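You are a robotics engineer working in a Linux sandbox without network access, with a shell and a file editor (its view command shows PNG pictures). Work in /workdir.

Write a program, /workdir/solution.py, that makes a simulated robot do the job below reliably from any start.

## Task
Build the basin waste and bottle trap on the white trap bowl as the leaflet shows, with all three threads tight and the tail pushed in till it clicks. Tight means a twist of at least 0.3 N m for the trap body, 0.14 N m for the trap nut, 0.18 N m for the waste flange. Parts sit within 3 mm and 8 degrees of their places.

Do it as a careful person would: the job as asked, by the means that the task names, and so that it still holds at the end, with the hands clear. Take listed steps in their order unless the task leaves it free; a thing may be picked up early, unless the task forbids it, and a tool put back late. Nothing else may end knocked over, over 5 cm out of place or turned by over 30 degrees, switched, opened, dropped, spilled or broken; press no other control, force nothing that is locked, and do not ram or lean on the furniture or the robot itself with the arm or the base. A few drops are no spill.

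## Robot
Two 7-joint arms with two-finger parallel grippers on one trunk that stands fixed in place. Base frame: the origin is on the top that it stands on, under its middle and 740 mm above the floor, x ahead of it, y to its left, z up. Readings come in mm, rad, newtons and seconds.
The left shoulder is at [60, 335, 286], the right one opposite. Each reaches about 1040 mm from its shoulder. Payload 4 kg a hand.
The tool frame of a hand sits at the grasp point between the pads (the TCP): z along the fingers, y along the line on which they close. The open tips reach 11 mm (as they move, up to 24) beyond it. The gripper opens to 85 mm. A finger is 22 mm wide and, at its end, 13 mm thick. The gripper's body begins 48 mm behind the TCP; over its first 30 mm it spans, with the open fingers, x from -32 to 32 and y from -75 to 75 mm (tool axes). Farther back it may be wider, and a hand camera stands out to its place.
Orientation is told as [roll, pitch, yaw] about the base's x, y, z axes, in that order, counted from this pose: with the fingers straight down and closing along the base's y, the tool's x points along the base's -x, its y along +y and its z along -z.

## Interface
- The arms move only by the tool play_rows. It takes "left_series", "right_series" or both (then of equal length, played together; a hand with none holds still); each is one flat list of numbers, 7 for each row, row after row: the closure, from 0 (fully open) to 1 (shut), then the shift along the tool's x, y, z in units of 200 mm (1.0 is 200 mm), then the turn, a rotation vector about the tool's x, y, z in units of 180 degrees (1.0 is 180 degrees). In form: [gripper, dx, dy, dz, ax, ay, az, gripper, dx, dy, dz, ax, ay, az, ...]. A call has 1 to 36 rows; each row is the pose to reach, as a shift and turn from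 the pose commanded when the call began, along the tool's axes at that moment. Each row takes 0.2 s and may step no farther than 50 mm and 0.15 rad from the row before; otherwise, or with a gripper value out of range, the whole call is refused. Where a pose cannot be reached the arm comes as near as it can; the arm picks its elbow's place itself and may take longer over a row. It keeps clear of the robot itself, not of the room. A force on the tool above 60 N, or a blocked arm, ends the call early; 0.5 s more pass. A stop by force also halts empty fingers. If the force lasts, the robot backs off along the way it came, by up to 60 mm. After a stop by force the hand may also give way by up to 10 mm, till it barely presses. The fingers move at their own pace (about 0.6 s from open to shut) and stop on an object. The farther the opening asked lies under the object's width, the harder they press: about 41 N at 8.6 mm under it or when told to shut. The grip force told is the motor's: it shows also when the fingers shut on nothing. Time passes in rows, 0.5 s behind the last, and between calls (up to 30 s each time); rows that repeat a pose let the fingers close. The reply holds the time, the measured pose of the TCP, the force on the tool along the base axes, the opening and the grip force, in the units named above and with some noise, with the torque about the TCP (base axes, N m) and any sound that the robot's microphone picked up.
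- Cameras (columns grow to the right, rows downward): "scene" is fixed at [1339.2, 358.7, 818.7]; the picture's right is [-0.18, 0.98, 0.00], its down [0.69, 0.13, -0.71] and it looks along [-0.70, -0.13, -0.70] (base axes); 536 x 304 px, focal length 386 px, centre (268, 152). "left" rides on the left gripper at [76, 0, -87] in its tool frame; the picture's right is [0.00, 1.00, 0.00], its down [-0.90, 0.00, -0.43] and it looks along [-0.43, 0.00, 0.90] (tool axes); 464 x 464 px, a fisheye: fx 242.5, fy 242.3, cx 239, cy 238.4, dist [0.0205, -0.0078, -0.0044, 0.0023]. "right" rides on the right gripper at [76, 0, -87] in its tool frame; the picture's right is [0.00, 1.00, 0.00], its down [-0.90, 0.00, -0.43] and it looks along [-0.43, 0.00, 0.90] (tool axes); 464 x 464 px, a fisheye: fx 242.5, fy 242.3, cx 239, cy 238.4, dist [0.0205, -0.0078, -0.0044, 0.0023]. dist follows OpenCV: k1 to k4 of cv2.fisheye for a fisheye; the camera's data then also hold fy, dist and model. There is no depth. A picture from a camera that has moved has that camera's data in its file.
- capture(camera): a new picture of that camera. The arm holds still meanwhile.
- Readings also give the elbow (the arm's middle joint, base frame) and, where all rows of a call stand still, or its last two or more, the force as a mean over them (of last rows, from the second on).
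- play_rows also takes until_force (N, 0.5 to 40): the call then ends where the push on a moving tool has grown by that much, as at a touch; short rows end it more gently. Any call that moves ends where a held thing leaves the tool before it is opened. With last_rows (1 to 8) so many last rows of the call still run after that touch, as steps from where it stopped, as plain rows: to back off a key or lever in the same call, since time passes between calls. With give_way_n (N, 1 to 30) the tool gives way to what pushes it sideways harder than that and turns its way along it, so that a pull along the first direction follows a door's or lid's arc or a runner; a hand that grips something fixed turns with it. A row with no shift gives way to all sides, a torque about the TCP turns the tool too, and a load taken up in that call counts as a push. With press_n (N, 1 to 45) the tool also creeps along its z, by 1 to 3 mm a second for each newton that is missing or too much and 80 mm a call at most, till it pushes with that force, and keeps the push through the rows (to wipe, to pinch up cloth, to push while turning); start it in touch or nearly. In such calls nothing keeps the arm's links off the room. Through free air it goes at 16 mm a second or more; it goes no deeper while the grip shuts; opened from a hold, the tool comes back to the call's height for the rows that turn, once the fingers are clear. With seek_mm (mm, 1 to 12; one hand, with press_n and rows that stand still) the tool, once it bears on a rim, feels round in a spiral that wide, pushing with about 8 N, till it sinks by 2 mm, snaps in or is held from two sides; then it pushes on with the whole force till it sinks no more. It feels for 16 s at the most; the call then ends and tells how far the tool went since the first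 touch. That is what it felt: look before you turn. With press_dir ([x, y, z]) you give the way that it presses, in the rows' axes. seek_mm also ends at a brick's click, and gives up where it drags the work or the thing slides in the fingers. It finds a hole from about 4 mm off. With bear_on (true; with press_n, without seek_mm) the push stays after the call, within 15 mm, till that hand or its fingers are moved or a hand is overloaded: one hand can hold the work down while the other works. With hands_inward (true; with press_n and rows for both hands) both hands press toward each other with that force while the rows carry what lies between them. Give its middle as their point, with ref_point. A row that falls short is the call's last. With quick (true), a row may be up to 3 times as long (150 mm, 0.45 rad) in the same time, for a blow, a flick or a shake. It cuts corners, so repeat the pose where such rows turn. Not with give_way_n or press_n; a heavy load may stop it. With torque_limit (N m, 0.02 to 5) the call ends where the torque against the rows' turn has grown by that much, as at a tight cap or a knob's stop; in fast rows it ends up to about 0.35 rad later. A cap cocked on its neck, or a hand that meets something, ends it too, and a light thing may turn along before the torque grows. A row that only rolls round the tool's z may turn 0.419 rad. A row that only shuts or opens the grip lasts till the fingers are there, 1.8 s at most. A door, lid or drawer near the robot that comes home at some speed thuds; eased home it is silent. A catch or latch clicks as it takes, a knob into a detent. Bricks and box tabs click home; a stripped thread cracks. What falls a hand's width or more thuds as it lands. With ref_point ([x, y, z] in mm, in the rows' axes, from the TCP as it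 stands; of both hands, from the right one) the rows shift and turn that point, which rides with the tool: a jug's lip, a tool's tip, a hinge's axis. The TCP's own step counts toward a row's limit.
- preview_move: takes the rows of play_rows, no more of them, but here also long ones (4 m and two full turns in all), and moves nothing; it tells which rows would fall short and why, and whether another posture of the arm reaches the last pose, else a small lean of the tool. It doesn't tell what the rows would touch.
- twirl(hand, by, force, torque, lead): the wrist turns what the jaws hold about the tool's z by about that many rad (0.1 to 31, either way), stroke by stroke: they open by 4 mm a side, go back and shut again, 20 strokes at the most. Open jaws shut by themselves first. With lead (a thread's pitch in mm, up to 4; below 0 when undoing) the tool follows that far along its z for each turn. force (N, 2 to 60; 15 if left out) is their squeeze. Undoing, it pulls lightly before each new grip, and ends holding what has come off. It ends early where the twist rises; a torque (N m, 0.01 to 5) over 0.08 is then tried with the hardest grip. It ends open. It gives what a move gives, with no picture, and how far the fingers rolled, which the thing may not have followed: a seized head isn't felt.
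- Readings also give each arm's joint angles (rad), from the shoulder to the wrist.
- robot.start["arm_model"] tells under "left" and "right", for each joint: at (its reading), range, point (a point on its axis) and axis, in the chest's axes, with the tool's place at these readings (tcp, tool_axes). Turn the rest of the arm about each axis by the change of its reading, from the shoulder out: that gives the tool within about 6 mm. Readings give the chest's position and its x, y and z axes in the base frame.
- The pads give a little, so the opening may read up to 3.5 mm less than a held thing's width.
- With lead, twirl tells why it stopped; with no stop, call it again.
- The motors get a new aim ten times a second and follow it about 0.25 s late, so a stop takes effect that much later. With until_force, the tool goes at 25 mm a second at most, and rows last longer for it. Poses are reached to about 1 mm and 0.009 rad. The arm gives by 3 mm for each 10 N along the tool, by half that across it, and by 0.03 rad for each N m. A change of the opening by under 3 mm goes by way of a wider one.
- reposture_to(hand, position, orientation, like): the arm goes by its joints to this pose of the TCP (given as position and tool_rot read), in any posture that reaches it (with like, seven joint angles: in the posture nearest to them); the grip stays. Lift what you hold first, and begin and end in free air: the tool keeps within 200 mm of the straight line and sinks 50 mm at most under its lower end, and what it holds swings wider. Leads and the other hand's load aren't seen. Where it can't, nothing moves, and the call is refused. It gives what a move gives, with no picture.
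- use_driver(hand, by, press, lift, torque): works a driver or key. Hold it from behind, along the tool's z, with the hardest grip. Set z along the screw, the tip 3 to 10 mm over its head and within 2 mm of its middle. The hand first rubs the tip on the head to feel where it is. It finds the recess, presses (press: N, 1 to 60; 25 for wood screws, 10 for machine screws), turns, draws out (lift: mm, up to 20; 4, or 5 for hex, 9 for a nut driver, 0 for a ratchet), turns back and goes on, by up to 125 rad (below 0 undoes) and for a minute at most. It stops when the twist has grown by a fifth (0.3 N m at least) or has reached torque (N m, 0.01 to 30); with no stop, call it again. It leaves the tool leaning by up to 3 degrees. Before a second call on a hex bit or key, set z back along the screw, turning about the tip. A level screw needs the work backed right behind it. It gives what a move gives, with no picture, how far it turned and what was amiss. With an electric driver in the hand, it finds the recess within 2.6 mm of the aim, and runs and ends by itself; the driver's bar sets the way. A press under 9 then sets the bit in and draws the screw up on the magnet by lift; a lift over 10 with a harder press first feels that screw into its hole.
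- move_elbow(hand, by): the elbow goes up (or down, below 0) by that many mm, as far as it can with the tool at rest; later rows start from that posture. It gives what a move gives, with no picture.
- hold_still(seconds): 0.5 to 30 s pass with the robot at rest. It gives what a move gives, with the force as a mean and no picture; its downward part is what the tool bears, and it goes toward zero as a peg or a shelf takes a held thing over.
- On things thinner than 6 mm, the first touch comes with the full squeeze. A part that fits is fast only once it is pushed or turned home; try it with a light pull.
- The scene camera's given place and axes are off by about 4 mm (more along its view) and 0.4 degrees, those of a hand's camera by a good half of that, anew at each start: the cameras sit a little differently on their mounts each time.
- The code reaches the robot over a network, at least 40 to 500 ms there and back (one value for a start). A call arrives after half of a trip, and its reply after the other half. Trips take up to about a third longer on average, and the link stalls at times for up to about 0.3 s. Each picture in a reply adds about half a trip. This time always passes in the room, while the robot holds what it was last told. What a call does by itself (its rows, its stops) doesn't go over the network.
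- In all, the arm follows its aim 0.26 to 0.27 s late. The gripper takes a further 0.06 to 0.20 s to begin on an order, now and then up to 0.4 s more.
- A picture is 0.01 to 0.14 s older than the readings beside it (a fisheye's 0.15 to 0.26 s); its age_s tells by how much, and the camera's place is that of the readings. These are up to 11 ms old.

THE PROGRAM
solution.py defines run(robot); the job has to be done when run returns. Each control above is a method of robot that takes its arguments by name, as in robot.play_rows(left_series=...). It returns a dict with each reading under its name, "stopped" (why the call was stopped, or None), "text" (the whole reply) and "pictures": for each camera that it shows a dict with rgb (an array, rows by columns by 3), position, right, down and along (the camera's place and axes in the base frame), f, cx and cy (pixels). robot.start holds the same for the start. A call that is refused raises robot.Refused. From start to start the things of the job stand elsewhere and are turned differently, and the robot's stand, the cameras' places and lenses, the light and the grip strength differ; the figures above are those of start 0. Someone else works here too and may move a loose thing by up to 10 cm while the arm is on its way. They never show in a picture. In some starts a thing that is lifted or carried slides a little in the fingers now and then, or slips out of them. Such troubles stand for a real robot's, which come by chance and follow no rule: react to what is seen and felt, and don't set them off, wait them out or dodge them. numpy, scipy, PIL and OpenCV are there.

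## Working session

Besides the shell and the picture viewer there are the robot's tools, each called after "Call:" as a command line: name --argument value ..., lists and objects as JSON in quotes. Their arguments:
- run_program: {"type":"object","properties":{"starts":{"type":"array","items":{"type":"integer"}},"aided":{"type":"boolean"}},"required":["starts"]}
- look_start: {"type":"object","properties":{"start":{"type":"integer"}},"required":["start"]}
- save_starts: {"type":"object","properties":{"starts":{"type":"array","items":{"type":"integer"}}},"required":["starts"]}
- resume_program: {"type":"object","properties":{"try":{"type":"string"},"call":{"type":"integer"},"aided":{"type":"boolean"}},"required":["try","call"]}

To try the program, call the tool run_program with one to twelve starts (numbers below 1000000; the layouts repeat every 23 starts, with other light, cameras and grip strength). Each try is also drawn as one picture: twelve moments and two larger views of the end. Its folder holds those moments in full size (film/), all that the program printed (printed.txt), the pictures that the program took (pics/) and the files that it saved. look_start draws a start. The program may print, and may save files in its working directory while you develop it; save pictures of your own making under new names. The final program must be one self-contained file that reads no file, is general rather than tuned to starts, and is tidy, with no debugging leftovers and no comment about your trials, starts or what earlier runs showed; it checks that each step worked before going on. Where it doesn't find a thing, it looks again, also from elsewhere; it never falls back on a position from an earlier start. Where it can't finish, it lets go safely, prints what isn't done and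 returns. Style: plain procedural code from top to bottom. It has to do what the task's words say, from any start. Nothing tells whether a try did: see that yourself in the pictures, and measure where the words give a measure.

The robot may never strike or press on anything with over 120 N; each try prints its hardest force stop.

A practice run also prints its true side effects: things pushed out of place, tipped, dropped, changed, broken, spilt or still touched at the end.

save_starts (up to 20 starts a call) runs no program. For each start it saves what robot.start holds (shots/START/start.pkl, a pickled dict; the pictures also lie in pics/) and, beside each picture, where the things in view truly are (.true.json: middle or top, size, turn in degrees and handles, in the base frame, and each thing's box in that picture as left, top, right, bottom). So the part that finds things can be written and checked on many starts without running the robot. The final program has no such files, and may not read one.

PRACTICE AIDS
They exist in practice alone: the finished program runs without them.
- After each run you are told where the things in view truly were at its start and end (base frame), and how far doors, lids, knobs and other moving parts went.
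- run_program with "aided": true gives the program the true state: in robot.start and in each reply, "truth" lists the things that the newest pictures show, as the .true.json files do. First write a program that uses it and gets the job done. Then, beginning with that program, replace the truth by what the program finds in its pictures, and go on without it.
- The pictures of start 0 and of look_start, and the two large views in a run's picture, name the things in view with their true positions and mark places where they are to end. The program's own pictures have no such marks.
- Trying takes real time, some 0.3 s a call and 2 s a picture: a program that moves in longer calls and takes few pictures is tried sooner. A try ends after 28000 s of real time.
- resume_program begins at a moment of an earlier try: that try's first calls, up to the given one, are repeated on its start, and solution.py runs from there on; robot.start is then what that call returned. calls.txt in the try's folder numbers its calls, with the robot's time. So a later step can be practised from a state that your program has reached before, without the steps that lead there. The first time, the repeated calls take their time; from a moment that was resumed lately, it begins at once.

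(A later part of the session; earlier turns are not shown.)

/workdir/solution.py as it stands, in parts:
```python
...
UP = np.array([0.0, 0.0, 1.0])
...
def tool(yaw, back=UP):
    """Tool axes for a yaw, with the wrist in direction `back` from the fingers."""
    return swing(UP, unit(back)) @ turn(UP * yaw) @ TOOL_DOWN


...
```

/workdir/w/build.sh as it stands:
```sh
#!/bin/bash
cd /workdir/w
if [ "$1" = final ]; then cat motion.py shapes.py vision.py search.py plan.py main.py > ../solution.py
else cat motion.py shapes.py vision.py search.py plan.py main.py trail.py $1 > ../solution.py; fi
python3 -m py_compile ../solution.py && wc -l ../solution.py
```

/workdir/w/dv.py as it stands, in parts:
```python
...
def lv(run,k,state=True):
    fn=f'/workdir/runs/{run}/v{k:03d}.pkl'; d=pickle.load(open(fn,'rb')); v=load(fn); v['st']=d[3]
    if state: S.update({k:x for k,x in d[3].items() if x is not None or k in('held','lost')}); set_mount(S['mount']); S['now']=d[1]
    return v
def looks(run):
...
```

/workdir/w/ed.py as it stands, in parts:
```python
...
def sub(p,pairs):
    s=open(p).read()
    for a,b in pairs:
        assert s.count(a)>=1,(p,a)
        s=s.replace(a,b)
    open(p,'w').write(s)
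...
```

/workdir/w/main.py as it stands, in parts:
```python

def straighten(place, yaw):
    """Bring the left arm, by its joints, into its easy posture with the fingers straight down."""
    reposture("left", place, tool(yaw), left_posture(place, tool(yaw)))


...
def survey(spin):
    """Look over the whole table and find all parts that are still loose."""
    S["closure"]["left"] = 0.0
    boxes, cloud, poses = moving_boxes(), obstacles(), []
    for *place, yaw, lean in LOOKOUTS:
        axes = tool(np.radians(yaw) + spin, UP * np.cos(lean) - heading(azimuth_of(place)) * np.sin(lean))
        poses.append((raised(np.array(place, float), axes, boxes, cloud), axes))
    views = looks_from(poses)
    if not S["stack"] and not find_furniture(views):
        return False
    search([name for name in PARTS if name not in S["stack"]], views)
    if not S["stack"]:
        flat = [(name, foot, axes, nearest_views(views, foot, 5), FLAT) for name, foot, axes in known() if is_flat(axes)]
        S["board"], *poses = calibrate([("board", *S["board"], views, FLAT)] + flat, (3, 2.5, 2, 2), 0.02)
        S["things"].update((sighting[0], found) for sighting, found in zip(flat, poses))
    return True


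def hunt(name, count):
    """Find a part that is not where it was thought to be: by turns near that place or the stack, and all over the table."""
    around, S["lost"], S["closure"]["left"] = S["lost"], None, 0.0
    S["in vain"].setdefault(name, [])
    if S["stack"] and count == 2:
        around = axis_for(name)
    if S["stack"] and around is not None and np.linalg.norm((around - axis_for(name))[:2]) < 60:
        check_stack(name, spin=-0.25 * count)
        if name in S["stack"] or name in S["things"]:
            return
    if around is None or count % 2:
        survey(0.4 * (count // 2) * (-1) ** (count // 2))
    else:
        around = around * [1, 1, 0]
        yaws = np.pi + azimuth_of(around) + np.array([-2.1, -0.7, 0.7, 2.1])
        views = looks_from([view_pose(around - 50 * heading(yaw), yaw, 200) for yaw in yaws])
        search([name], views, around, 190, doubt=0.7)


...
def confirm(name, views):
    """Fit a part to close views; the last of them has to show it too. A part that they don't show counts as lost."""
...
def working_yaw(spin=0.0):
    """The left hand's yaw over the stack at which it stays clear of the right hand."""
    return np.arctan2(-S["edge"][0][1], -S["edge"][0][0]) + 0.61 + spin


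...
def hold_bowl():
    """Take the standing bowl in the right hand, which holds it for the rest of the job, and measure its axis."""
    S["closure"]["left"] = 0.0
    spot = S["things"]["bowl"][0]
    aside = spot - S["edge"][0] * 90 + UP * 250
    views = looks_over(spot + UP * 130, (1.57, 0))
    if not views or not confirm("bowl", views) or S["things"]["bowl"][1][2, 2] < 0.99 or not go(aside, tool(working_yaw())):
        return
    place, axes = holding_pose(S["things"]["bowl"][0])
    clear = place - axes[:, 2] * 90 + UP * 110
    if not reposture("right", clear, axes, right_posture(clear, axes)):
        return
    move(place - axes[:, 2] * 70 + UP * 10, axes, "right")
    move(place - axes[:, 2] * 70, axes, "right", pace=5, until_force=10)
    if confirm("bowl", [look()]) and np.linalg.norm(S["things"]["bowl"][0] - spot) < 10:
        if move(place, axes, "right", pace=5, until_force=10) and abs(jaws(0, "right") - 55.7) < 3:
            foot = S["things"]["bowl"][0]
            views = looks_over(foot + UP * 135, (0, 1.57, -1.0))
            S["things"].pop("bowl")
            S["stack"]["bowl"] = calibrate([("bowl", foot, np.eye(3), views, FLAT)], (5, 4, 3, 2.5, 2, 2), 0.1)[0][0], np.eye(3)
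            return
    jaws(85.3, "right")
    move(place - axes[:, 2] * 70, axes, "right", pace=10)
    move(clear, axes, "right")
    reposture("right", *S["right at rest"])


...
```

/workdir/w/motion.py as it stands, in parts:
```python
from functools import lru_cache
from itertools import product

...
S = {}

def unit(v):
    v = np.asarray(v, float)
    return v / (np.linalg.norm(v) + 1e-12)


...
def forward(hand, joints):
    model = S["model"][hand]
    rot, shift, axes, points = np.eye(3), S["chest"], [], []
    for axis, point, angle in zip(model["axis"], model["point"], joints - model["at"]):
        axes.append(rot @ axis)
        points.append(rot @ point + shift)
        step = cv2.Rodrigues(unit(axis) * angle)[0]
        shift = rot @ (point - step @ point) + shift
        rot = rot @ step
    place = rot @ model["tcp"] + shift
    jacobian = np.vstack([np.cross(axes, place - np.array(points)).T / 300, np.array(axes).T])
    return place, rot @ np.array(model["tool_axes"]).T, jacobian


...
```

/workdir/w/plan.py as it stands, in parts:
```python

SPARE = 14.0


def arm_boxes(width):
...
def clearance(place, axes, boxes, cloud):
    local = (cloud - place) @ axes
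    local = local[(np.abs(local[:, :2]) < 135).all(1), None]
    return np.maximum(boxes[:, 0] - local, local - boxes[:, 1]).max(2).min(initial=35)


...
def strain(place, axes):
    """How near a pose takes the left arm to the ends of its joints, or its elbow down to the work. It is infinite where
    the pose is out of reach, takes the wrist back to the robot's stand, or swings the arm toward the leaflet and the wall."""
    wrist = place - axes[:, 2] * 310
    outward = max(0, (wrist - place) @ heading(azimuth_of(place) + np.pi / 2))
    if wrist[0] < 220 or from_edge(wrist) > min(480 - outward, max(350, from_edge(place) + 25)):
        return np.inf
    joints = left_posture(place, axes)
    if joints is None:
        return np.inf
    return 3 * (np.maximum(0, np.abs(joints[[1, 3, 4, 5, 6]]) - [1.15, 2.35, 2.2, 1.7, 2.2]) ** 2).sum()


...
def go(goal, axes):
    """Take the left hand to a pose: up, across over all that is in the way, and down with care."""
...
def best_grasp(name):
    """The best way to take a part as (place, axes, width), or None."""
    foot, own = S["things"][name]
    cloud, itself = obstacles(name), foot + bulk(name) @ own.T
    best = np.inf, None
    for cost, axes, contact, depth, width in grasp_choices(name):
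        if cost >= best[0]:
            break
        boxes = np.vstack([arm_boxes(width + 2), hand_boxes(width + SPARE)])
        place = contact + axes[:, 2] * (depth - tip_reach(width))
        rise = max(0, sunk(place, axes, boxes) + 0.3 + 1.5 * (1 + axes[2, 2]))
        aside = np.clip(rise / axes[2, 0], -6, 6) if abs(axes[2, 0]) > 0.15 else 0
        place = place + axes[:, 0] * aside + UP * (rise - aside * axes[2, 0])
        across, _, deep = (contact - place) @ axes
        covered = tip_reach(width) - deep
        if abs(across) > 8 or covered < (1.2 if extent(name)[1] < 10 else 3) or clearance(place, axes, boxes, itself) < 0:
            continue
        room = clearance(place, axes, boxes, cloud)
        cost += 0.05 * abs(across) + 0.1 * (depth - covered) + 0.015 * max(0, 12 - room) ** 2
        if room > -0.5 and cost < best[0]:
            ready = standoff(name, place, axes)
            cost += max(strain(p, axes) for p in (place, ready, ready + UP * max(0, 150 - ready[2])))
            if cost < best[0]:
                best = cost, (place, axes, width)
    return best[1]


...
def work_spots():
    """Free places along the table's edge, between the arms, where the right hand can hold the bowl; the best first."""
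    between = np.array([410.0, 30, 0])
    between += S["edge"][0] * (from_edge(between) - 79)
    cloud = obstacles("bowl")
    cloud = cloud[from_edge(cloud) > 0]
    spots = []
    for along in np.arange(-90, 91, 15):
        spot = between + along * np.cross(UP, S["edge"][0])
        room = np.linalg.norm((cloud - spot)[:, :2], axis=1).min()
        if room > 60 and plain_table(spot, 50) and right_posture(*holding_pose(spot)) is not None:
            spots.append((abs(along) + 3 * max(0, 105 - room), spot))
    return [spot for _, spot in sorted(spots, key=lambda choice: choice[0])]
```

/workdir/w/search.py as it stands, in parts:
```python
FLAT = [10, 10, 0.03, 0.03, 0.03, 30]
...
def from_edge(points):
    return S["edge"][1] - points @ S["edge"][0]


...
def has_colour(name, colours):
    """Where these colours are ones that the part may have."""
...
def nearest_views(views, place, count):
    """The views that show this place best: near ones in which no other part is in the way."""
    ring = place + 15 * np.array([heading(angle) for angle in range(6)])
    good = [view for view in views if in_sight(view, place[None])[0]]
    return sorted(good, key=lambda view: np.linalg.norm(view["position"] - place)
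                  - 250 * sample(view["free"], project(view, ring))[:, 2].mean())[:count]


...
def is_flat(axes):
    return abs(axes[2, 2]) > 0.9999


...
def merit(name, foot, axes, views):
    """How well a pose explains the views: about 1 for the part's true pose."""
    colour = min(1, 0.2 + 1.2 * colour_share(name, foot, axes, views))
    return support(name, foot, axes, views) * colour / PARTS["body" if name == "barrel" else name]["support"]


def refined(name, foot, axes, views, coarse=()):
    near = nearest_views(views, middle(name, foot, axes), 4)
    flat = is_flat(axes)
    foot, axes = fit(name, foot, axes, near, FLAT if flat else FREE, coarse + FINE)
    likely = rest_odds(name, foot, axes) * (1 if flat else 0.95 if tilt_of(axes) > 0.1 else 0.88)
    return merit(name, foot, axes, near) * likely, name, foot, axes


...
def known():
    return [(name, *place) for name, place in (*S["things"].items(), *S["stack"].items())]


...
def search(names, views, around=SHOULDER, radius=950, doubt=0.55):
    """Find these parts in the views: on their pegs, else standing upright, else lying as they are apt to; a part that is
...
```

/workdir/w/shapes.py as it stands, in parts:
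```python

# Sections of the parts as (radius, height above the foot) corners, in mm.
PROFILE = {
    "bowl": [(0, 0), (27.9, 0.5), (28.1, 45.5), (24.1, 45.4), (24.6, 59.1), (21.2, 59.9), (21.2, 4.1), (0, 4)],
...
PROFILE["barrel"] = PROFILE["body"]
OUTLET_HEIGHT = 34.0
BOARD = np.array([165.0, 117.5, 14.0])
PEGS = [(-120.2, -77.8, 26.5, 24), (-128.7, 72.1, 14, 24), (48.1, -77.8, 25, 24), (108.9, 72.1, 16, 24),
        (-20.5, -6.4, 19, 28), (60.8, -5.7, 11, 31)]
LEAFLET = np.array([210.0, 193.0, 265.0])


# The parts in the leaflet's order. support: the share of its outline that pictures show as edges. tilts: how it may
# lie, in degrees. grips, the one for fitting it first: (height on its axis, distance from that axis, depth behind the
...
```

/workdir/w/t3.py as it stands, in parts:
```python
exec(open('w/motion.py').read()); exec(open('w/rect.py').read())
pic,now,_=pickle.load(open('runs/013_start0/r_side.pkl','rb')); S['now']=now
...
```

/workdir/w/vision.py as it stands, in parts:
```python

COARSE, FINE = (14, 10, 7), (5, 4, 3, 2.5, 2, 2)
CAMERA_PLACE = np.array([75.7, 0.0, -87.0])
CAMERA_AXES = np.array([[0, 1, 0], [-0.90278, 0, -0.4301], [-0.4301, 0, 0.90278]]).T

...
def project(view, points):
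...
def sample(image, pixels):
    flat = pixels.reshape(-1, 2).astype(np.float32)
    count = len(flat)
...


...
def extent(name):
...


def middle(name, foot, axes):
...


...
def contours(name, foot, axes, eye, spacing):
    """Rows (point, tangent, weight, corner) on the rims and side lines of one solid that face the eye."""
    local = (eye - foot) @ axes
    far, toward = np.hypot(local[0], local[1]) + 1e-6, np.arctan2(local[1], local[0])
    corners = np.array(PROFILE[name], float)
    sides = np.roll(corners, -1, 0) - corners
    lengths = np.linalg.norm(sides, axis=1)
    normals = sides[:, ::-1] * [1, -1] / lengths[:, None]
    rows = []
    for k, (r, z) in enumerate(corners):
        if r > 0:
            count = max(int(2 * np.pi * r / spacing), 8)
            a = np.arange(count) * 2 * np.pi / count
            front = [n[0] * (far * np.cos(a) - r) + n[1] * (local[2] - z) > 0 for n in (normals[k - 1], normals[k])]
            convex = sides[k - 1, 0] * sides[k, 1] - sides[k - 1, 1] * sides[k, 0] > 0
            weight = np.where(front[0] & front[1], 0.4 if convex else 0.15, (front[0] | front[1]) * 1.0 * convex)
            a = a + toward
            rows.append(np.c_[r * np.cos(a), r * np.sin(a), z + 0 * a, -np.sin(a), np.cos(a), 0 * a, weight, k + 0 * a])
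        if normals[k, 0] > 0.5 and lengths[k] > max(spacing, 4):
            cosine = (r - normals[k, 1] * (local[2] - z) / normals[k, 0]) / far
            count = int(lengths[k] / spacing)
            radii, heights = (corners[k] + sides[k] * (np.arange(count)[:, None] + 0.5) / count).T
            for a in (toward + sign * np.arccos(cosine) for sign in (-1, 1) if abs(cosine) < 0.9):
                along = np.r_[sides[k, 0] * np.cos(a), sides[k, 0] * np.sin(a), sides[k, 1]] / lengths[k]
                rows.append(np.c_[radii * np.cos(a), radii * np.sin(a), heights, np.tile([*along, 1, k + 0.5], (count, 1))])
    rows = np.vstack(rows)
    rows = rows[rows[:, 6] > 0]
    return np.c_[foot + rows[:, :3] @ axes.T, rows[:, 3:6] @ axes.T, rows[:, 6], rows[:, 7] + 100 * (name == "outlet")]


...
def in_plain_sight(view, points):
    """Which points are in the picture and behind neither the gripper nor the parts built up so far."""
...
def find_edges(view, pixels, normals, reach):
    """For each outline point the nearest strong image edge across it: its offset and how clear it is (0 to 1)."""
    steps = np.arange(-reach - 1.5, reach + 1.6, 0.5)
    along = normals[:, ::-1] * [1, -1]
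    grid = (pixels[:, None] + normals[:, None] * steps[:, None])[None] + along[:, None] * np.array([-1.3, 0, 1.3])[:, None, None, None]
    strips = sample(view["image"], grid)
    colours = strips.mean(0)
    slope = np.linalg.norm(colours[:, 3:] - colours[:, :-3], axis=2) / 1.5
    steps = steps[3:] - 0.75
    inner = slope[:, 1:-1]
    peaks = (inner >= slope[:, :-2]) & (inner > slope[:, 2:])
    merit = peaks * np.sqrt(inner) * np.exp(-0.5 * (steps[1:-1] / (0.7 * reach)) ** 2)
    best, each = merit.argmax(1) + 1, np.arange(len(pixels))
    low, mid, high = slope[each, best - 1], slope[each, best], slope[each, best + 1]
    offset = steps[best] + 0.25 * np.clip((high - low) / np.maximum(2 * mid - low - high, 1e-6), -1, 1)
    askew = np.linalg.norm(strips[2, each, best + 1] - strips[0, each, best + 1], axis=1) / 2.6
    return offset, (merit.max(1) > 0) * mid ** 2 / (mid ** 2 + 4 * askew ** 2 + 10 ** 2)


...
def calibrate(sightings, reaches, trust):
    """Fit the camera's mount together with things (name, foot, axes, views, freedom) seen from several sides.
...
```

```bash
cd /workdir && cat w/search.py
```

```text
FLAT = [10, 10, 0.03, 0.03, 0.03, 30]
FREE = [10, 10, 6, 25, 25, 30]
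MAP_STEP = 3.0
MAP = np.dstack([*np.meshgrid(np.arange(60, 1080, MAP_STEP), np.arange(-300, 900, MAP_STEP)), np.zeros((400, 340))])


def tint(colours, channel, other):
    return (colours[..., channel] - colours[..., other]) / (colours[..., channel] + colours[..., other] + 20)


def greenness(colours):
    return np.clip((tint(colours, 1, 0) - S["green"]) / 0.04 + 1.75, 0, 1) * (tint(colours, 2, 1) < 0.06)


def table_map(views, height=0.0):
    """Over the map: +1 where the views show the green table top, -1 where they show something else, 0 if unseen."""
    votes = seen = 0
    for view in views:
        pixels = project(view, MAP + UP * height)
        weight = sample(view["field"], pixels)[..., 2] * (np.linalg.norm(MAP - view["position"], axis=2) < 520)
        colours = sample(view["image"], pixels)
        votes = votes + weight * (2 * greenness(colours) * (tint(colours, 1, 0) < 0.33) - 1)
        seen = seen + weight
    return (votes / np.maximum(seen, 1)).astype(np.float32)


def find_table_edge(table):
    """The table's edge on the right arm's side: its outward normal, and its distance along that."""
    best = 0, None
    for angle in np.radians(np.arange(-150, 30, 0.5)):
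        along = ((MAP @ heading(angle)).ravel() + 2000) / MAP_STEP
        drop = np.convolve(np.bincount(along.astype(int), table.ravel()), [-1, -1, -1, 1, 1, 1], "same")
        if drop.max() > best[0]:
            best = drop.max(), (heading(angle), drop.argmax() * MAP_STEP - 2000)
    return best[1]


def find_rectangle(table, half, yaws):
    """Middle and axes of the rectangle of this size that stands out best from the table."""
    offsets = np.dstack([*np.meshgrid(*[np.arange(-85, 86) * MAP_STEP] * 2), np.zeros((171, 171))])
    best = -np.inf, None
    for yaw in yaws:
        outside = (np.abs(offsets @ turn(UP * yaw))[..., :2] - half[:2]).max(2)
        band = np.clip(outside / MAP_STEP, -1, 1) * (np.abs(outside) < 15)
        score = cv2.filter2D(table, -1, band.astype(np.float32), borderType=cv2.BORDER_CONSTANT)
        if score.max() > best[0]:
            best = score.max(), (MAP.reshape(-1, 3)[score.argmax()], turn(UP * yaw))
    return best[1]


def find_furniture(views):
    """Find the table's edge, the board and the leaflet, and fit the camera's mount to the board."""
    S["green"] = np.percentile([tint(view["image"][40:260:4, 80:400:4], 1, 0) for view in views], 80)
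    place, axes = find_rectangle(table_map(views, BOARD[2]), BOARD, np.radians(np.arange(0, 180, 1.5)))
    place, axes = calibrate([("board", place, axes, views, FLAT)], (8, 6, 5, 4, 3, 2.5, 2), 0.02)[0]
    S["board"] = max([(place, axes), (place, axes @ turn(UP * np.pi))], key=lambda b: support("board", *b, views))
    table = table_map(views)
    S["edge"] = find_table_edge(table)
    S["table"] = table.copy()
    table[beyond_board(MAP) < 5] = 0
    table[MAP @ S["edge"][0] > S["edge"][1] - 20] = 0
    facing = np.arctan2(S["edge"][0][1], S["edge"][0][0]) + np.pi / 2
    S["leaflet"] = find_rectangle(table, LEAFLET * [1, 0.5, 0], facing + np.radians(np.arange(-25, 26)))
    return support("board", *S["board"], views) > 0.3


def beyond_board(points):
    return (np.abs((points - S["board"][0]) @ S["board"][1])[..., :2] - BOARD[:2]).max(-1)


def beyond_leaflet(points):
    return (np.abs((points - S["leaflet"][0]) @ S["leaflet"][1])[..., :2] - LEAFLET[:2] * [1, 0.5]).max(-1)


def from_edge(points):
    return S["edge"][1] - points @ S["edge"][0]


def peg_place(index):
    return S["board"][0] + S["board"][1] @ [*PEGS[index][:2], 0]


def ground(points, margin=0.0):
    """The height of the table, the board or a peg under these points."""
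    height = (beyond_board(points) < margin) * BOARD[2]
    for index, (_, _, radius, top) in enumerate(PEGS):
        distance = np.linalg.norm((points - peg_place(index))[..., :2], axis=-1)
        hollow = (index > 3) * (radius - 2.5 - margin)
        height = np.where((distance < radius + margin) & (distance >= hollow), top, height)
    return height


@lru_cache(None)
def bulk(name):
    """Points inside a part's material, in its own frame."""
    points = []
    for solid, foot, axes in pieces(name, np.zeros(3), np.eye(3)):
        rows, columns = np.nonzero(section(solid))
        picks = np.linspace(0, len(rows) - 1, 400 if solid == name else 100).astype(int)
        angles = np.arange(len(picks)) * 2.39996
        radii, heights = columns[picks] / 4, rows[picks] / 4 - 1
        points.append(foot + np.c_[radii * np.cos(angles), radii * np.sin(angles), heights] @ axes.T)
    return np.vstack(points)


def has_colour(name, colours):
    """Where these colours are ones that the part may have."""
    if name == "washer":
        return tint(colours, 0, 1) - np.abs(tint(colours, 1, 2)) > 0.1
    if name in ("gasket", "basket"):
        glare = (colours[..., 2] > 240) & (tint(colours, 2, 0) > 0.01)
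        return (tint(colours, 2, 0) > 0.15) & (tint(colours, 2, 1) > 0.03) | glare
    if name == "seal":
        return (colours.max(-1) < 175) & ((greenness(colours) < 0.5) | (colours.max(-1) < 60))
    return (greenness(colours) < 0.5) & (np.abs(tint(colours, 0, 2)) < 0.25)


def colour_share(name, foot, axes, views):
    points = foot + bulk(name)[::3] @ axes.T
    hits = [has_colour(name, sample(view["image"], project(view, points)))[in_plain_sight(view, points)] for view in views]
    return sum(hit.sum() for hit in hits) / (sum(map(len, hits)) + 1)


def nearest_views(views, place, count):
    """The views that show this place best: near ones in which no other part is in the way."""
    ring = place + 15 * np.array([heading(angle) for angle in range(6)])
    good = [view for view in views if in_sight(view, place[None])[0]]
    return sorted(good, key=lambda view: np.linalg.norm(view["position"] - place)
                  - 250 * sample(view["free"], project(view, ring))[:, 2].mean())[:count]


def erase(views, name, foot, axes):
    """Take a found part's edges out of the views' fields, so that no other part is laid on them."""
    for view in views:
        hull = cv2.convexHull(project(view, foot + bulk(name) @ axes.T).astype(np.int32))
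        if np.abs(hull).max() < 700:
            mask = cv2.dilate(cv2.fillConvexPoly(np.zeros(view["field"].shape[:2], np.uint8), hull, 1), np.ones((5, 5)))
            view["free"] = view["free"] * (1 - mask[..., None])


def likely_places(name, views, around, radius):
    """The places on the table near which the views show curved edges of the part's colour that nothing explains."""
    places = MAP.reshape(-1, 3)
    places = places[(np.linalg.norm(places[:, :2] - around[:2], axis=1) < radius) & (from_edge(places) > 0)
                    & (beyond_leaflet(places) > 0) & (places[:, 0] > 200)]
    size = np.hypot(extent(name)[0], extent(name)[1] / 2)
    edges = seen = 0
    for view in views:
        field = view["free"][..., :2] * cv2.dilate(has_colour(name, view["image"]) * 1.0, np.ones((5, 5)))[..., None]
        view["blurred"] = np.dstack([cv2.GaussianBlur(field, (0, 0), 1.0), view["field"][..., 2]]).astype(np.float32)
        window = (int(2.2 * size * view["f"] / view["position"][2]),) * 2
        curved = cv2.blur(np.linalg.norm(field, axis=2), window) - np.linalg.norm(cv2.blur(field, window), axis=2)
        pixels = project(view, places + UP * 20)
        weight = sample(view["field"], pixels)[:, 2] * (np.linalg.norm(places - view["position"], axis=1) < 480)
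        edges, seen = edges + weight * sample(curved, pixels) * window[0], seen + weight
    return places[edges > 1.5 * np.maximum(seen, 1)]


def standing_height(name, tilt):
    """The height of a part's middle over the ground when it touches it at this tilt."""
    return max(r * np.sin(tilt) - (z - extent(name)[1] / 2) * np.cos(tilt) for r, z in PROFILE[name] + [(0, 0)])


def attitudes(name, tilts):
    """Ways in which a part may rest: its axes, and the height of its middle over the ground."""
    radius, height = extent(name)
    for tilt in np.radians(tilts):
        count = int(2 * np.pi * np.sin(tilt) * max(radius, height / 2) / 9) + 1
        for azimuth in np.arange(count) * 2 * np.pi / count:
            yield turn(heading(azimuth) * tilt), standing_height(name, tilt)


def scan(name, middles, axes, views):
    """How well a part's outline runs along the edges in the views, at each of these neighbouring places."""
    centre = middles.mean(0)
    found = total = 0
    for view in views:
        points, tangents, weights, _ = outline(view, name, centre - middle(name, 0, axes), axes, 7)
        points, tangents = points[weights == 1], tangents[weights == 1]
        normals = image_motion(view, points, tangents)[2]
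        values = sample(view["blurred"], project(view, points + (middles - centre)[:, None]))
        found = found + values[..., 0] @ (normals[:, 0] ** 2 - normals[:, 1] ** 2) + values[..., 1] @ (2 * normals.prod(1))
        total = total + values[..., 2].sum(1)
    return found / (total + 30)


def tilt_of(axes):
    return np.arccos(np.clip(axes[2, 2], -1, 1))


def is_flat(axes):
    return abs(axes[2, 2]) > 0.9999


def rest_odds(name, foot, axes):
    """How likely a pose is, seeing whether the part sinks into the ground and is borne on all sides of its middle."""
    points = foot + bulk(name) @ axes.T
    depth = (ground(points, -3) - points[:, 2]).max()
    if depth > 4:
        return 0.85 if depth < 11 else 0.55
    if S["stack"] and np.linalg.norm((points.mean(0) - S["stack"]["bowl"][0])[:2]) < 70:
        return 1
    touching = points[points[:, 2] - ground(points, 1.5) < 5] - middle(name, foot, axes)
    return 1 if all((touching @ heading(angle) > -4).any() for angle in np.arange(0, 6.2, 0.4)) else 0.85


def merit(name, foot, axes, views):
    """How well a pose explains the views: about 1 for the part's true pose."""
    colour = min(1, 0.2 + 1.2 * colour_share(name, foot, axes, views))
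    return support(name, foot, axes, views) * colour / PARTS["body" if name == "barrel" else name]["support"]


def refined(name, foot, axes, views, coarse=()):
    near = nearest_views(views, middle(name, foot, axes), 4)
    flat = is_flat(axes)
    foot, axes = fit(name, foot, axes, near, FLAT if flat else FREE, coarse + FINE)
    likely = rest_odds(name, foot, axes) * (1 if flat else 0.95 if tilt_of(axes) > 0.1 else 0.88)
    return merit(name, foot, axes, near) * likely, name, foot, axes


def offers(name, views, around, radius, tilts):
    """The few poses of a part that suit the views best, each with its merit."""
    shape = "barrel" if name == "body" else name
    places = likely_places(name, views, around, radius)
    tiles = np.unique(places // 66, axis=0, return_inverse=True)[1].ravel()
    guesses = []
    for tile in np.unique(tiles):
        here = places[tiles == tile]
        near = nearest_views(views, here.mean(0) + UP * 20, 3)
        beyond = beyond_board(here)
        spots = np.vstack([here[beyond > -10], here[beyond < 3] + UP * BOARD[2]])
        for axes, height in attitudes(shape, tilts) if near else ():
            scores = scan(shape, spots + UP * height, axes, near)
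            guesses.append((scores.max(), spots[scores.argmax()] + UP * height, axes))
    chosen = []
    for _, place, axes in sorted(guesses, key=lambda guess: -guess[0]):
        rivals = [other for at, other in chosen if np.linalg.norm(at - place) < 25]
        if len(rivals) < 5 and all(other[:, 2] @ axes[:, 2] < 0.97 for other in rivals):
            chosen.append((place, axes))
    found = []
    for place, axes in chosen[:4 if len(tilts) == 1 else 16]:
        if name == "body":
            near = nearest_views(views, place, 4)
            rolls = [axes @ turn(UP * roll) for roll in np.arange(0, 2 * np.pi, 0.2)]
            axes = max(rolls, key=lambda rolled: scan(name, place[None], rolled, near))
        found.append(refined(name, place - middle(name, 0, axes), axes, views))
    return found


def known():
    return [(name, *place) for name, place in (*S["things"].items(), *S["stack"].items())]


def overlaps(name, foot, axes):
    points = foot + bulk(name)[::4] @ axes.T
    for other, other_foot, other_axes in known():
        local = (points - other_foot) @ other_axes
        radius, height = extent(other)
        inside = (np.hypot(local[:, 0], local[:, 1]) < radius + 1) & (local[:, 2] > -10) & (local[:, 2] < height + 5)
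        if inside.mean() > 0.3:
            return True
    return False


def discounted(offer):
    value, name, foot, axes = offer
    misses = sum(np.linalg.norm(middle(name, foot, axes) - place) < 25 for place in S["in vain"].get(name, ()))
    return value * 0.82 ** misses, name, foot, axes


def search(names, views, around=SHOULDER, radius=950, doubt=0.55):
    """Find these parts in the views: on their pegs, else standing upright, else lying as they are apt to; a part that is
    hunted for may be propped up in any way. Places where it was looked for in vain count for less."""
    for name in names:
        S["things"].pop(name, None)
    for view in views:
        view["free"] = view["field"]
    for thing in known():
        erase(views, *thing)
    found = []
    for stage, least in (("peg", 0.7), ("upright", 0.8), ("lying", 0.85), ("propped", doubt)):
        found = found if stage == "propped" else []
        for name in (name for name in names if name not in S["things"]):
            apt = (0,) + PARTS[name]["tilts"]
            others = [tilt for tilt in range(18, 180, 18) if np.abs(np.array(apt) - tilt).min() > 9]
            if stage == "peg":
                if "peg" in PARTS[name] and nearest_views(views, peg_place(PARTS[name]["peg"]), 1):
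                    found.append(refined(name, peg_place(PARTS[name]["peg"]) + UP * PEGS[0][3], np.eye(3), views))
            elif stage != "propped" or name in S["in vain"]:
                found += offers(name, views, around, radius, {"upright": (0,), "lying": apt, "propped": others}[stage])
        for value, name, foot, axes in sorted(map(discounted, found), key=lambda offer: -offer[0]):
            if value > least and name not in S["things"] and not overlaps(name, foot, axes):
                S["things"][name] = foot, axes
                erase(views, name, foot, axes)
    return all(name in S["things"] for name in names)


def best_roll(name, foot, axes, views):
    """A part's axes, turned about its own so that the body's outlet lies where the views show it."""
    rolls = [axes @ turn(UP * roll) for roll in np.arange(0, 2 * np.pi, 0.1 if name == "body" else 7)]
    return max(rolls, key=lambda rolled: support(name, foot, rolled, views))


def refit(name, views):
    """The best pose of a part near where it was last seen, with its merit."""
    foot, axes = S["things"][name]
    place, level = middle(name, foot, axes), swing(axes[:, 2], UP * np.sign(axes[2, 2])) @ axes
    floors = [z for z in (0, BOARD[2], PEGS[4][3] - 11 if name == "flange" else PEGS[0][3])
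              if abs(z + extent(name)[1] / 2 - place[2]) < 12 and abs(axes[2, 2]) > 0.8]
    levels = [level] + [level * [1, -1, -1]] * (180 in PARTS[name]["tilts"])
    starts = [(place * [1, 1, 0] + UP * (z + extent(name)[1] / 2), own) for z in floors for own in levels] + [(place, axes)]
    best = max((refined(name, at - middle(name, 0, own), own, views, coarse) for at, own in starts for coarse in ((), COARSE)),
               key=lambda offer: offer[0])
    for _ in range(2 if best[0] < 0.9 or not is_flat(best[3]) else 0):
        _, _, foot, axes = best
        place = middle(name, foot, axes)
        rays = unit(sum(unit(view["position"] - place) for view in views))
        leans = [turn(heading(angle) * 0.3) @ axes for angle in np.arange(0, 6, np.pi / 3)]
        if name == "body":
            leans += [axes @ turn(UP * 0.4), axes @ turn(UP * -0.4), best_roll(name, foot, axes, views)]
        found = [refined(name, place + rays * rise - middle(name, 0, own), own, views, COARSE)
                 for own in leans for rise in (0, 9)]
        best = max(found + [best], key=lambda offer: offer[0])
    return best
```

```bash
cd /workdir && cp -r w /tmp/w_ctx8 && python3 - <<'E'
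exec(open('w/ed.py').read())
sub('w/motion.py',[
("from functools import lru_cache\n",'''"""Build the basin waste and bottle trap.

The left hand finds the parts with its camera, stands the bowl near the table's edge, where the right hand holds it,
and adds the other parts in the leaflet's order. Lengths are in mm, angles in rad, and poses in the base frame.
"""
from functools import lru_cache
'''),
("S = {}\n\n\ndef unit","S = {}  # All that has been measured and found so far.\n\n\n# ---- Moving the arms ----\n\ndef unit"),
("rot, shift, axes, points = np.eye(3)","rot, offset, axes, points = np.eye(3)"),
("points.append(rot @ point + shift)","points.append(rot @ point + offset)"),
("shift = rot @ (point - step @ point) + shift","offset = rot @ (point - step @ point) + offset"),
('place = rot @ model["tcp"] + shift','place = rot @ model["tcp"] + offset'),
])
sub('w/shapes.py',[("\n# Sections of the parts","\n\n# ---- The parts ----\n\n# Sections of the parts"),
("LEAFLET = np.array([210.0, 193.0, 265.0])\n\n\n","LEAFLET = np.array([210.0, 193.0, 265.0])\n\n"),
("OUTLET_HEIGHT = 34.0\nBOARD","OUTLET_HEIGHT = 34.0\n\n# The board's half length, half width and height; its pegs and cups as (x, y, radius, top); the leaflet's half width,\n# depth and height.\nBOARD")])
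sub('w/vision.py',[("\n\nCOARSE, FINE","\n\n# ---- Fitting outlines to pictures ----\n\nCOARSE, FINE"),
("""    along = normals[:, ::-1] * [1, -1]
    grid = (pixels[:, None] + normals[:, None] * steps[:, None])[None] + along[:, None] * np.array([-1.3, 0, 1.3])[:, None, None, None]
    strips = sample(view["image"], grid)
""","""    across, along = pixels[:, None] + normals[:, None] * steps[:, None], normals[:, None, ::-1] * [1, -1]
    strips = sample(view["image"], np.array([across + along * aside for aside in (-1.3, 0, 1.3)]))
"""),
("    merit = peaks * np.sqrt","    rating = peaks * np.sqrt"),("best, each = merit.argmax","best, each = rating.argmax"),("(merit.max(1) > 0)","(rating.max(1) > 0)")])
sub('w/search.py',[("\n\nFLAT = [","\n\n# ---- Finding things ----\n\nFLAT = [")])
sub('w/plan.py',[("\n\nSPARE = 14.0","\n\n# ---- Planning ways and grasps ----\n\nSPARE = 14.0"),
("    between = np.array([410.0, 30, 0])\n    between += S[\"edge\"][0] * (from_edge(between) - 79)","    midway = np.array([410.0, 30, 0])\n    midway += S[\"edge\"][0] * (from_edge(midway) - 79)"),
("spot = between + along","spot = midway + along")])
sub('w/main.py',[("\n\ndef straighten(","\n\n# ---- The job ----\n\ndef straighten(")])
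E
w/build.sh final && python3 - <<'E'
import ast,re
src=open('/workdir/solution.py').read()
t=ast.parse(src)
names=[n.name for n in t.body if isinstance(n,ast.FunctionDef)]
for n in t.body:
    if isinstance(n,ast.Assign):
        for x in ast.walk(n.targets[0]):
            if isinstance(x,ast.Name): names.append(x.id)
print('unused',[n for n in names if len(re.findall(r'\b'+n+r'\b',src))<2])
fn=set(n.name for n in t.body if isinstance(n,ast.FunctionDef))
for f in t.body:
    if isinstance(f,ast.FunctionDef):
        sh={x.id for x in ast.walk(f) if isinstance(x,ast.Name) and isinstance(x.ctx,ast.Store) and x.id in fn}|{a.arg for a in f.args.args if a.arg in fn}
        if sh: print('shadow',f.name,sh)
print('long',[(i+1,len(l)) for i,l in enumerate(src.split('\n')) if len(l)>120])
print(re.findall(r'open\(|pickle|truth|print\(',src))
E
python3 -m pyflakes solution.py 2>&1 | head
```

```text
1605 ../solution.py
unused ['run']
long [(403, 124), (686, 123), (748, 123), (838, 121), (877, 124), (878, 127), (959, 126), (1073, 122), (1204, 121), (1211, 124), (1392, 124), (1405, 128)]
['print(']
python3.13: No module named pyflakes
```

```bash
cd /workdir && python3 - <<'E'
exec(open('w/ed.py').read())
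sub('w/vision.py',[
("""                rows.append(np.c_[radii * np.cos(a), radii * np.sin(a), heights, np.tile([*along, 1, k + 0.5], (count, 1))])
""","""                points = np.c_[radii * np.cos(a), radii * np.sin(a), heights]
                rows.append(np.c_[points, np.tile([*along, 1, k + 0.5], (count, 1))])
""")])
sub('w/search.py',[
("""    hits = [has_colour(name, sample(view["image"], project(view, points)))[in_plain_sight(view, points)] for view in views]
""","""    hits = [has_colour(name, sample(view["image"], project(view, points)))[in_plain_sight(view, points)]
            for view in views]
"""),
("""        found = found + values[..., 0] @ (normals[:, 0] ** 2 - normals[:, 1] ** 2) + values[..., 1] @ (2 * normals.prod(1))
""","""        found = found + values[..., 0] @ (normals ** 2 @ [1, -1]) + values[..., 1] @ (2 * normals.prod(1))
"""),
('''    """Find these parts in the views: on their pegs, else standing upright, else lying as they are apt to; a part that is
    hunted for may be propped up in any way.''','''    """Find these parts in the views: on their pegs, else standing upright, else lying as they are apt to; a part that
    is hunted for may be propped up in any way.'''),
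("""    starts = [(place * [1, 1, 0] + UP * (z + extent(name)[1] / 2), own) for z in floors for own in levels] + [(place, axes)]
    best = max((refined(name, at - middle(name, 0, own), own, views, coarse) for at, own in starts for coarse in ((), COARSE)),
               key=lambda offer: offer[0])
""","""    starts = [(place * [1, 1, 0] + UP * (z + extent(name)[1] / 2), own) for z in floors for own in levels]
    best = max((refined(name, at - middle(name, 0, own), own, views, coarse)
                for at, own in starts + [(place, axes)] for coarse in ((), COARSE)), key=lambda offer: offer[0])
""")])
sub('w/plan.py',[
('''    """How near a pose takes the left arm to the ends of its joints, or its elbow down to the work. It is infinite where
    the pose is out of reach, takes the wrist back to the robot's stand, or swings the arm toward the leaflet and the wall."""''',
'''    """How near a pose takes the left arm to the ends of its joints, or its elbow down to the work. It is infinite where
    the pose is out of reach, takes the wrist back to the robot's stand, or swings the arm toward leaflet and wall."""'''),
("""        if abs(across) > 8 or covered < (1.2 if extent(name)[1] < 10 else 3) or clearance(place, axes, boxes, itself) < 0:
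""","""        least = 1.2 if extent(name)[1] < 10 else 3
        if abs(across) > 8 or covered < least or clearance(place, axes, boxes, itself) < 0:
""")])
sub('w/main.py',[
('''    """Find a part that is not where it was thought to be: by turns near that place or the stack, and all over the table."""''',
'''    """Find a part that is not where it was thought to be: by turns near that place or the stack, and everywhere."""'''),
("""        flat = [(name, foot, axes, nearest_views(views, foot, 5), FLAT) for name, foot, axes in known() if is_flat(axes)]
""","""        flat = [(name, foot, axes, nearest_views(views, foot, 5), FLAT)
                for name, foot, axes in known() if is_flat(axes)]
"""),
("""    if not views or not confirm("bowl", views) or S["things"]["bowl"][1][2, 2] < 0.99 or not go(aside, tool(working_yaw())):
""","""    standing = views and confirm("bowl", views) and S["things"]["bowl"][1][2, 2] >= 0.99
    if not standing or not go(aside, tool(working_yaw())):
"""),
("""            S["stack"]["bowl"] = calibrate([("bowl", foot, np.eye(3), views, FLAT)], (5, 4, 3, 2.5, 2, 2), 0.1)[0][0], np.eye(3)
""","""            S["stack"]["bowl"] = calibrate([("bowl", foot, np.eye(3), views, FLAT)], FINE, 0.1)[0][0], np.eye(3)
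""")])
E
w/build.sh final && awk 'length>120{print FILENAME": "FNR": "length}' solution.py; w/build.sh; python3 - <<'E'
# the tidied vision gives the same numbers as before
import subprocess
code='''
exec(open("w/dv.py").read())
L=looks("024_start102"); k=[k for k,n,_ in L if n=="nut"][0]; v=lv("024_start102",k)
print(type(v))
'''
print(open('/workdir/w/dv.py').read())
E
```

```text
1610 ../solution.py
1700 ../solution.py
import pickle,glob,json,sys,time,os
os.environ['OMP_NUM_THREADS']=os.environ['OPENBLAS_NUM_THREADS']='1'
from PIL import Image
for f in ('motion','shapes','vision','search','plan','main'):
    if os.path.exists(f'/workdir/w/{f}.py'): exec(compile(open(f'/workdir/w/{f}.py').read(),f'/workdir/w/{f}.py','exec'))
cv2.setNumThreads(1)
np.set_printoptions(precision=2,suppress=True,linewidth=200)
set_mount(np.zeros(6)); S['mount stiffness']=np.diag(1/np.array([1.5,1.5,3,.4,.4,.4])**2); S['in vain']={}; S.update(stack={},things={},held=None,heard='')
_d=pickle.load(open('/workdir/shots/0/start.pkl','rb')); S['chest']=np.array(_d['chest position']); S['model']={h:{k:np.array(v) for k,v in _d['arm_model'][h].items()} for h in('left','right')}
NAMES='bowl seal tube body washer nut tail gasket flange basket cover'.split()
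def load(fn):
    d=pickle.load(open(fn,'rb'))
    if isinstance(d,dict): d=(d,{},None)
    old=S.get('now'); S['now']=d[1]; v=view_of(d[0]); S['now']=old or d[1]; v['now']=d[1]; v['truth']={t['name'].split()[-1]:t for t in (d[2] if len(d)>2 and d[2] else [])}; return v
def crop(v,c,half=40,N=330,things=(),others=()):
    c=np.array(c,float); px=project(v,c); eye=eye_of(v); s=half/np.linalg.norm(c-eye)*v['f']*1.05; k=N/(2*s)
    M=np.array([[k,0,N/2-k*px[0]],[0,k,N/2-k*px[1]]]); im=cv2.warpAffine(v['rgb'],M,(N,N),flags=cv2.INTER_CUBIC)
    for t in things:
        P,T,W,_=visible_outline(v,*t)
        for p,w in zip(project(v,P),W): cv2.circle(im,tuple(np.round((M@[*p,1])*16).astype(int)),14,(255,0,255) if w==1 else (0,200,0),-1,cv2.LINE_AA,4)
    return im
def sheet(ims,n,fn='/workdir/w/a.png'):
    ims=list(ims)
    while len(ims)%n: ims.append(ims[0]*0)
    Image.fromarray(np.vstack([np.hstack(ims[i:i+n]) for i in range(0,len(ims),n)])).save(fn)
def truth(s):
    T={}
    for c in('scene','left','right'):
        for t in json.load(open(f'/workdir/shots/{s%23}/pics/000_{c}.true.json'))['things']: T[t['name'].split()[-1]]=t
    if 'board' not in T: T['board']=dict(centre=[553,350,16],yaw=46,size=[330,235,31],tilt=0,foot_top_z=[0,31])
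    return T
def tpose(n,t):
    R=turn(UP*np.radians(t['yaw'])); c=np.array(t['centre'],float)
    f=c-UP*t['size'][2]/2-(n=='body')*11*R[:,0]-(n=='leaflet')*96.5*R[:,1]
    if not t['tilt']: f[2]=t['foot_top_z'][0]
    return f,R
def lv(run,k,state=True):
    fn=f'/workdir/runs/{run}/v{k:03d}.pkl'; d=pickle.load(open(fn,'rb')); v=load(fn); v['st']=d[3]
    if state: S.update({k:x for k,x in d[3].items() if x is not None or k in('held','lost')}); set_mount(S['mount']); S['now']=d[1]
    return v
def looks(run):
    import re
    out=[]; cur=None
    for l in open(f'/workdir/runs/{run}/log.txt'):
        m=re.search(r' add (\w+)',l)
        if m: cur=m[1]
        m=re.search(r'look v(\d+)',l)
        if m: out.append([int(m[1]),cur,None])
        m=re.search(r' (confirm|slid|check|bowl) ',l[:30]+' ')
        if m and 'add' not in l and 'pick' not in l and 'grasp' not in l:
            for o in out[::-1]:
                if o[2]: break
                o[2]=m[1]
    return out
def recal(run):
    """calibrate from the survey as the program would; returns mount"""
    fn=f'/tmp/mount_{run}.pkl'
    if os.path.exists(fn): return pickle.load(open(fn,'rb'))
    sv=[lv(run,k) for k in range(9)]; lv(run,9)
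    flat=[(n,f,a,nearest_views(sv,f,5),FLAT) for n,f,a in known() if is_flat(a)]
    calibrate([('board',*S['board'],sv,FLAT)]+flat,(4,3,2.5,2,2)); pickle.dump(S['mount'],open(fn,'wb')); return S['mount']
```

```bash
cd /workdir && cat w/t49.py | head -20; timeout 300 python3 w/t49.py 024 nut 2>&1 | tail -12
```

```text
# offline refit at every confirm: t49.py runs parts
exec(open('w/dv.py').read())
import re
parts=sys.argv[2].split(',')
_r=refined; ALL=[]
def refined(*a):
    r=_r(*a); ALL.append(r); return r
for d in sorted(glob.glob('runs/%s_start*'%sys.argv[1])):
    run=d[5:]; ks=[]; out=[]
    for l in open(d+'/log.txt'):
        m=re.search(r'look v(\d+)',l)
        if m: ks.append(int(m[1]))
        if re.search(r' (pick|hold_bowl) ',l): ks=[]
        m=re.search(r'confirm (\w+) .*TRUE .* T(\d+)',l)
        if m and m[1] in parts and ks and all(os.path.exists(f'{d}/v{k:03d}.pkl') for k in ks):
            try: V=[lv(run,k) for k in ks]
            except Exception: continue
            if m[1] not in S['things']: continue
            ALL.clear(); b=refit(m[1],V); t=np.degrees(tilt_of(b[3])); other=max([r[0] for r in ALL if r[3][2,2]*b[3][2,2]<0]+[0])
            if b[0]>0.6: out.append('%s%s %.2f/%.2f%s'%(m[1][0],m[2] if m[2]!='0' else '',b[0],other,' WRONG%.0f'%t if abs(t-int(m[2]))>12 else ''))
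102 n 0.91/0.48
103 n20 0.94/0.33; n 1.06/0.58
105 n 0.83/0.46
107 n 0.94/0.50
108 n16 0.97/0.37; n 0.87/0.48
109 n 0.94/0.54
110 
112 n 0.95/0.52
113 n 0.87/0.50
t93 n 0.84/0.47
t97 n17 0.97/0.33; n 0.96/0.53
```

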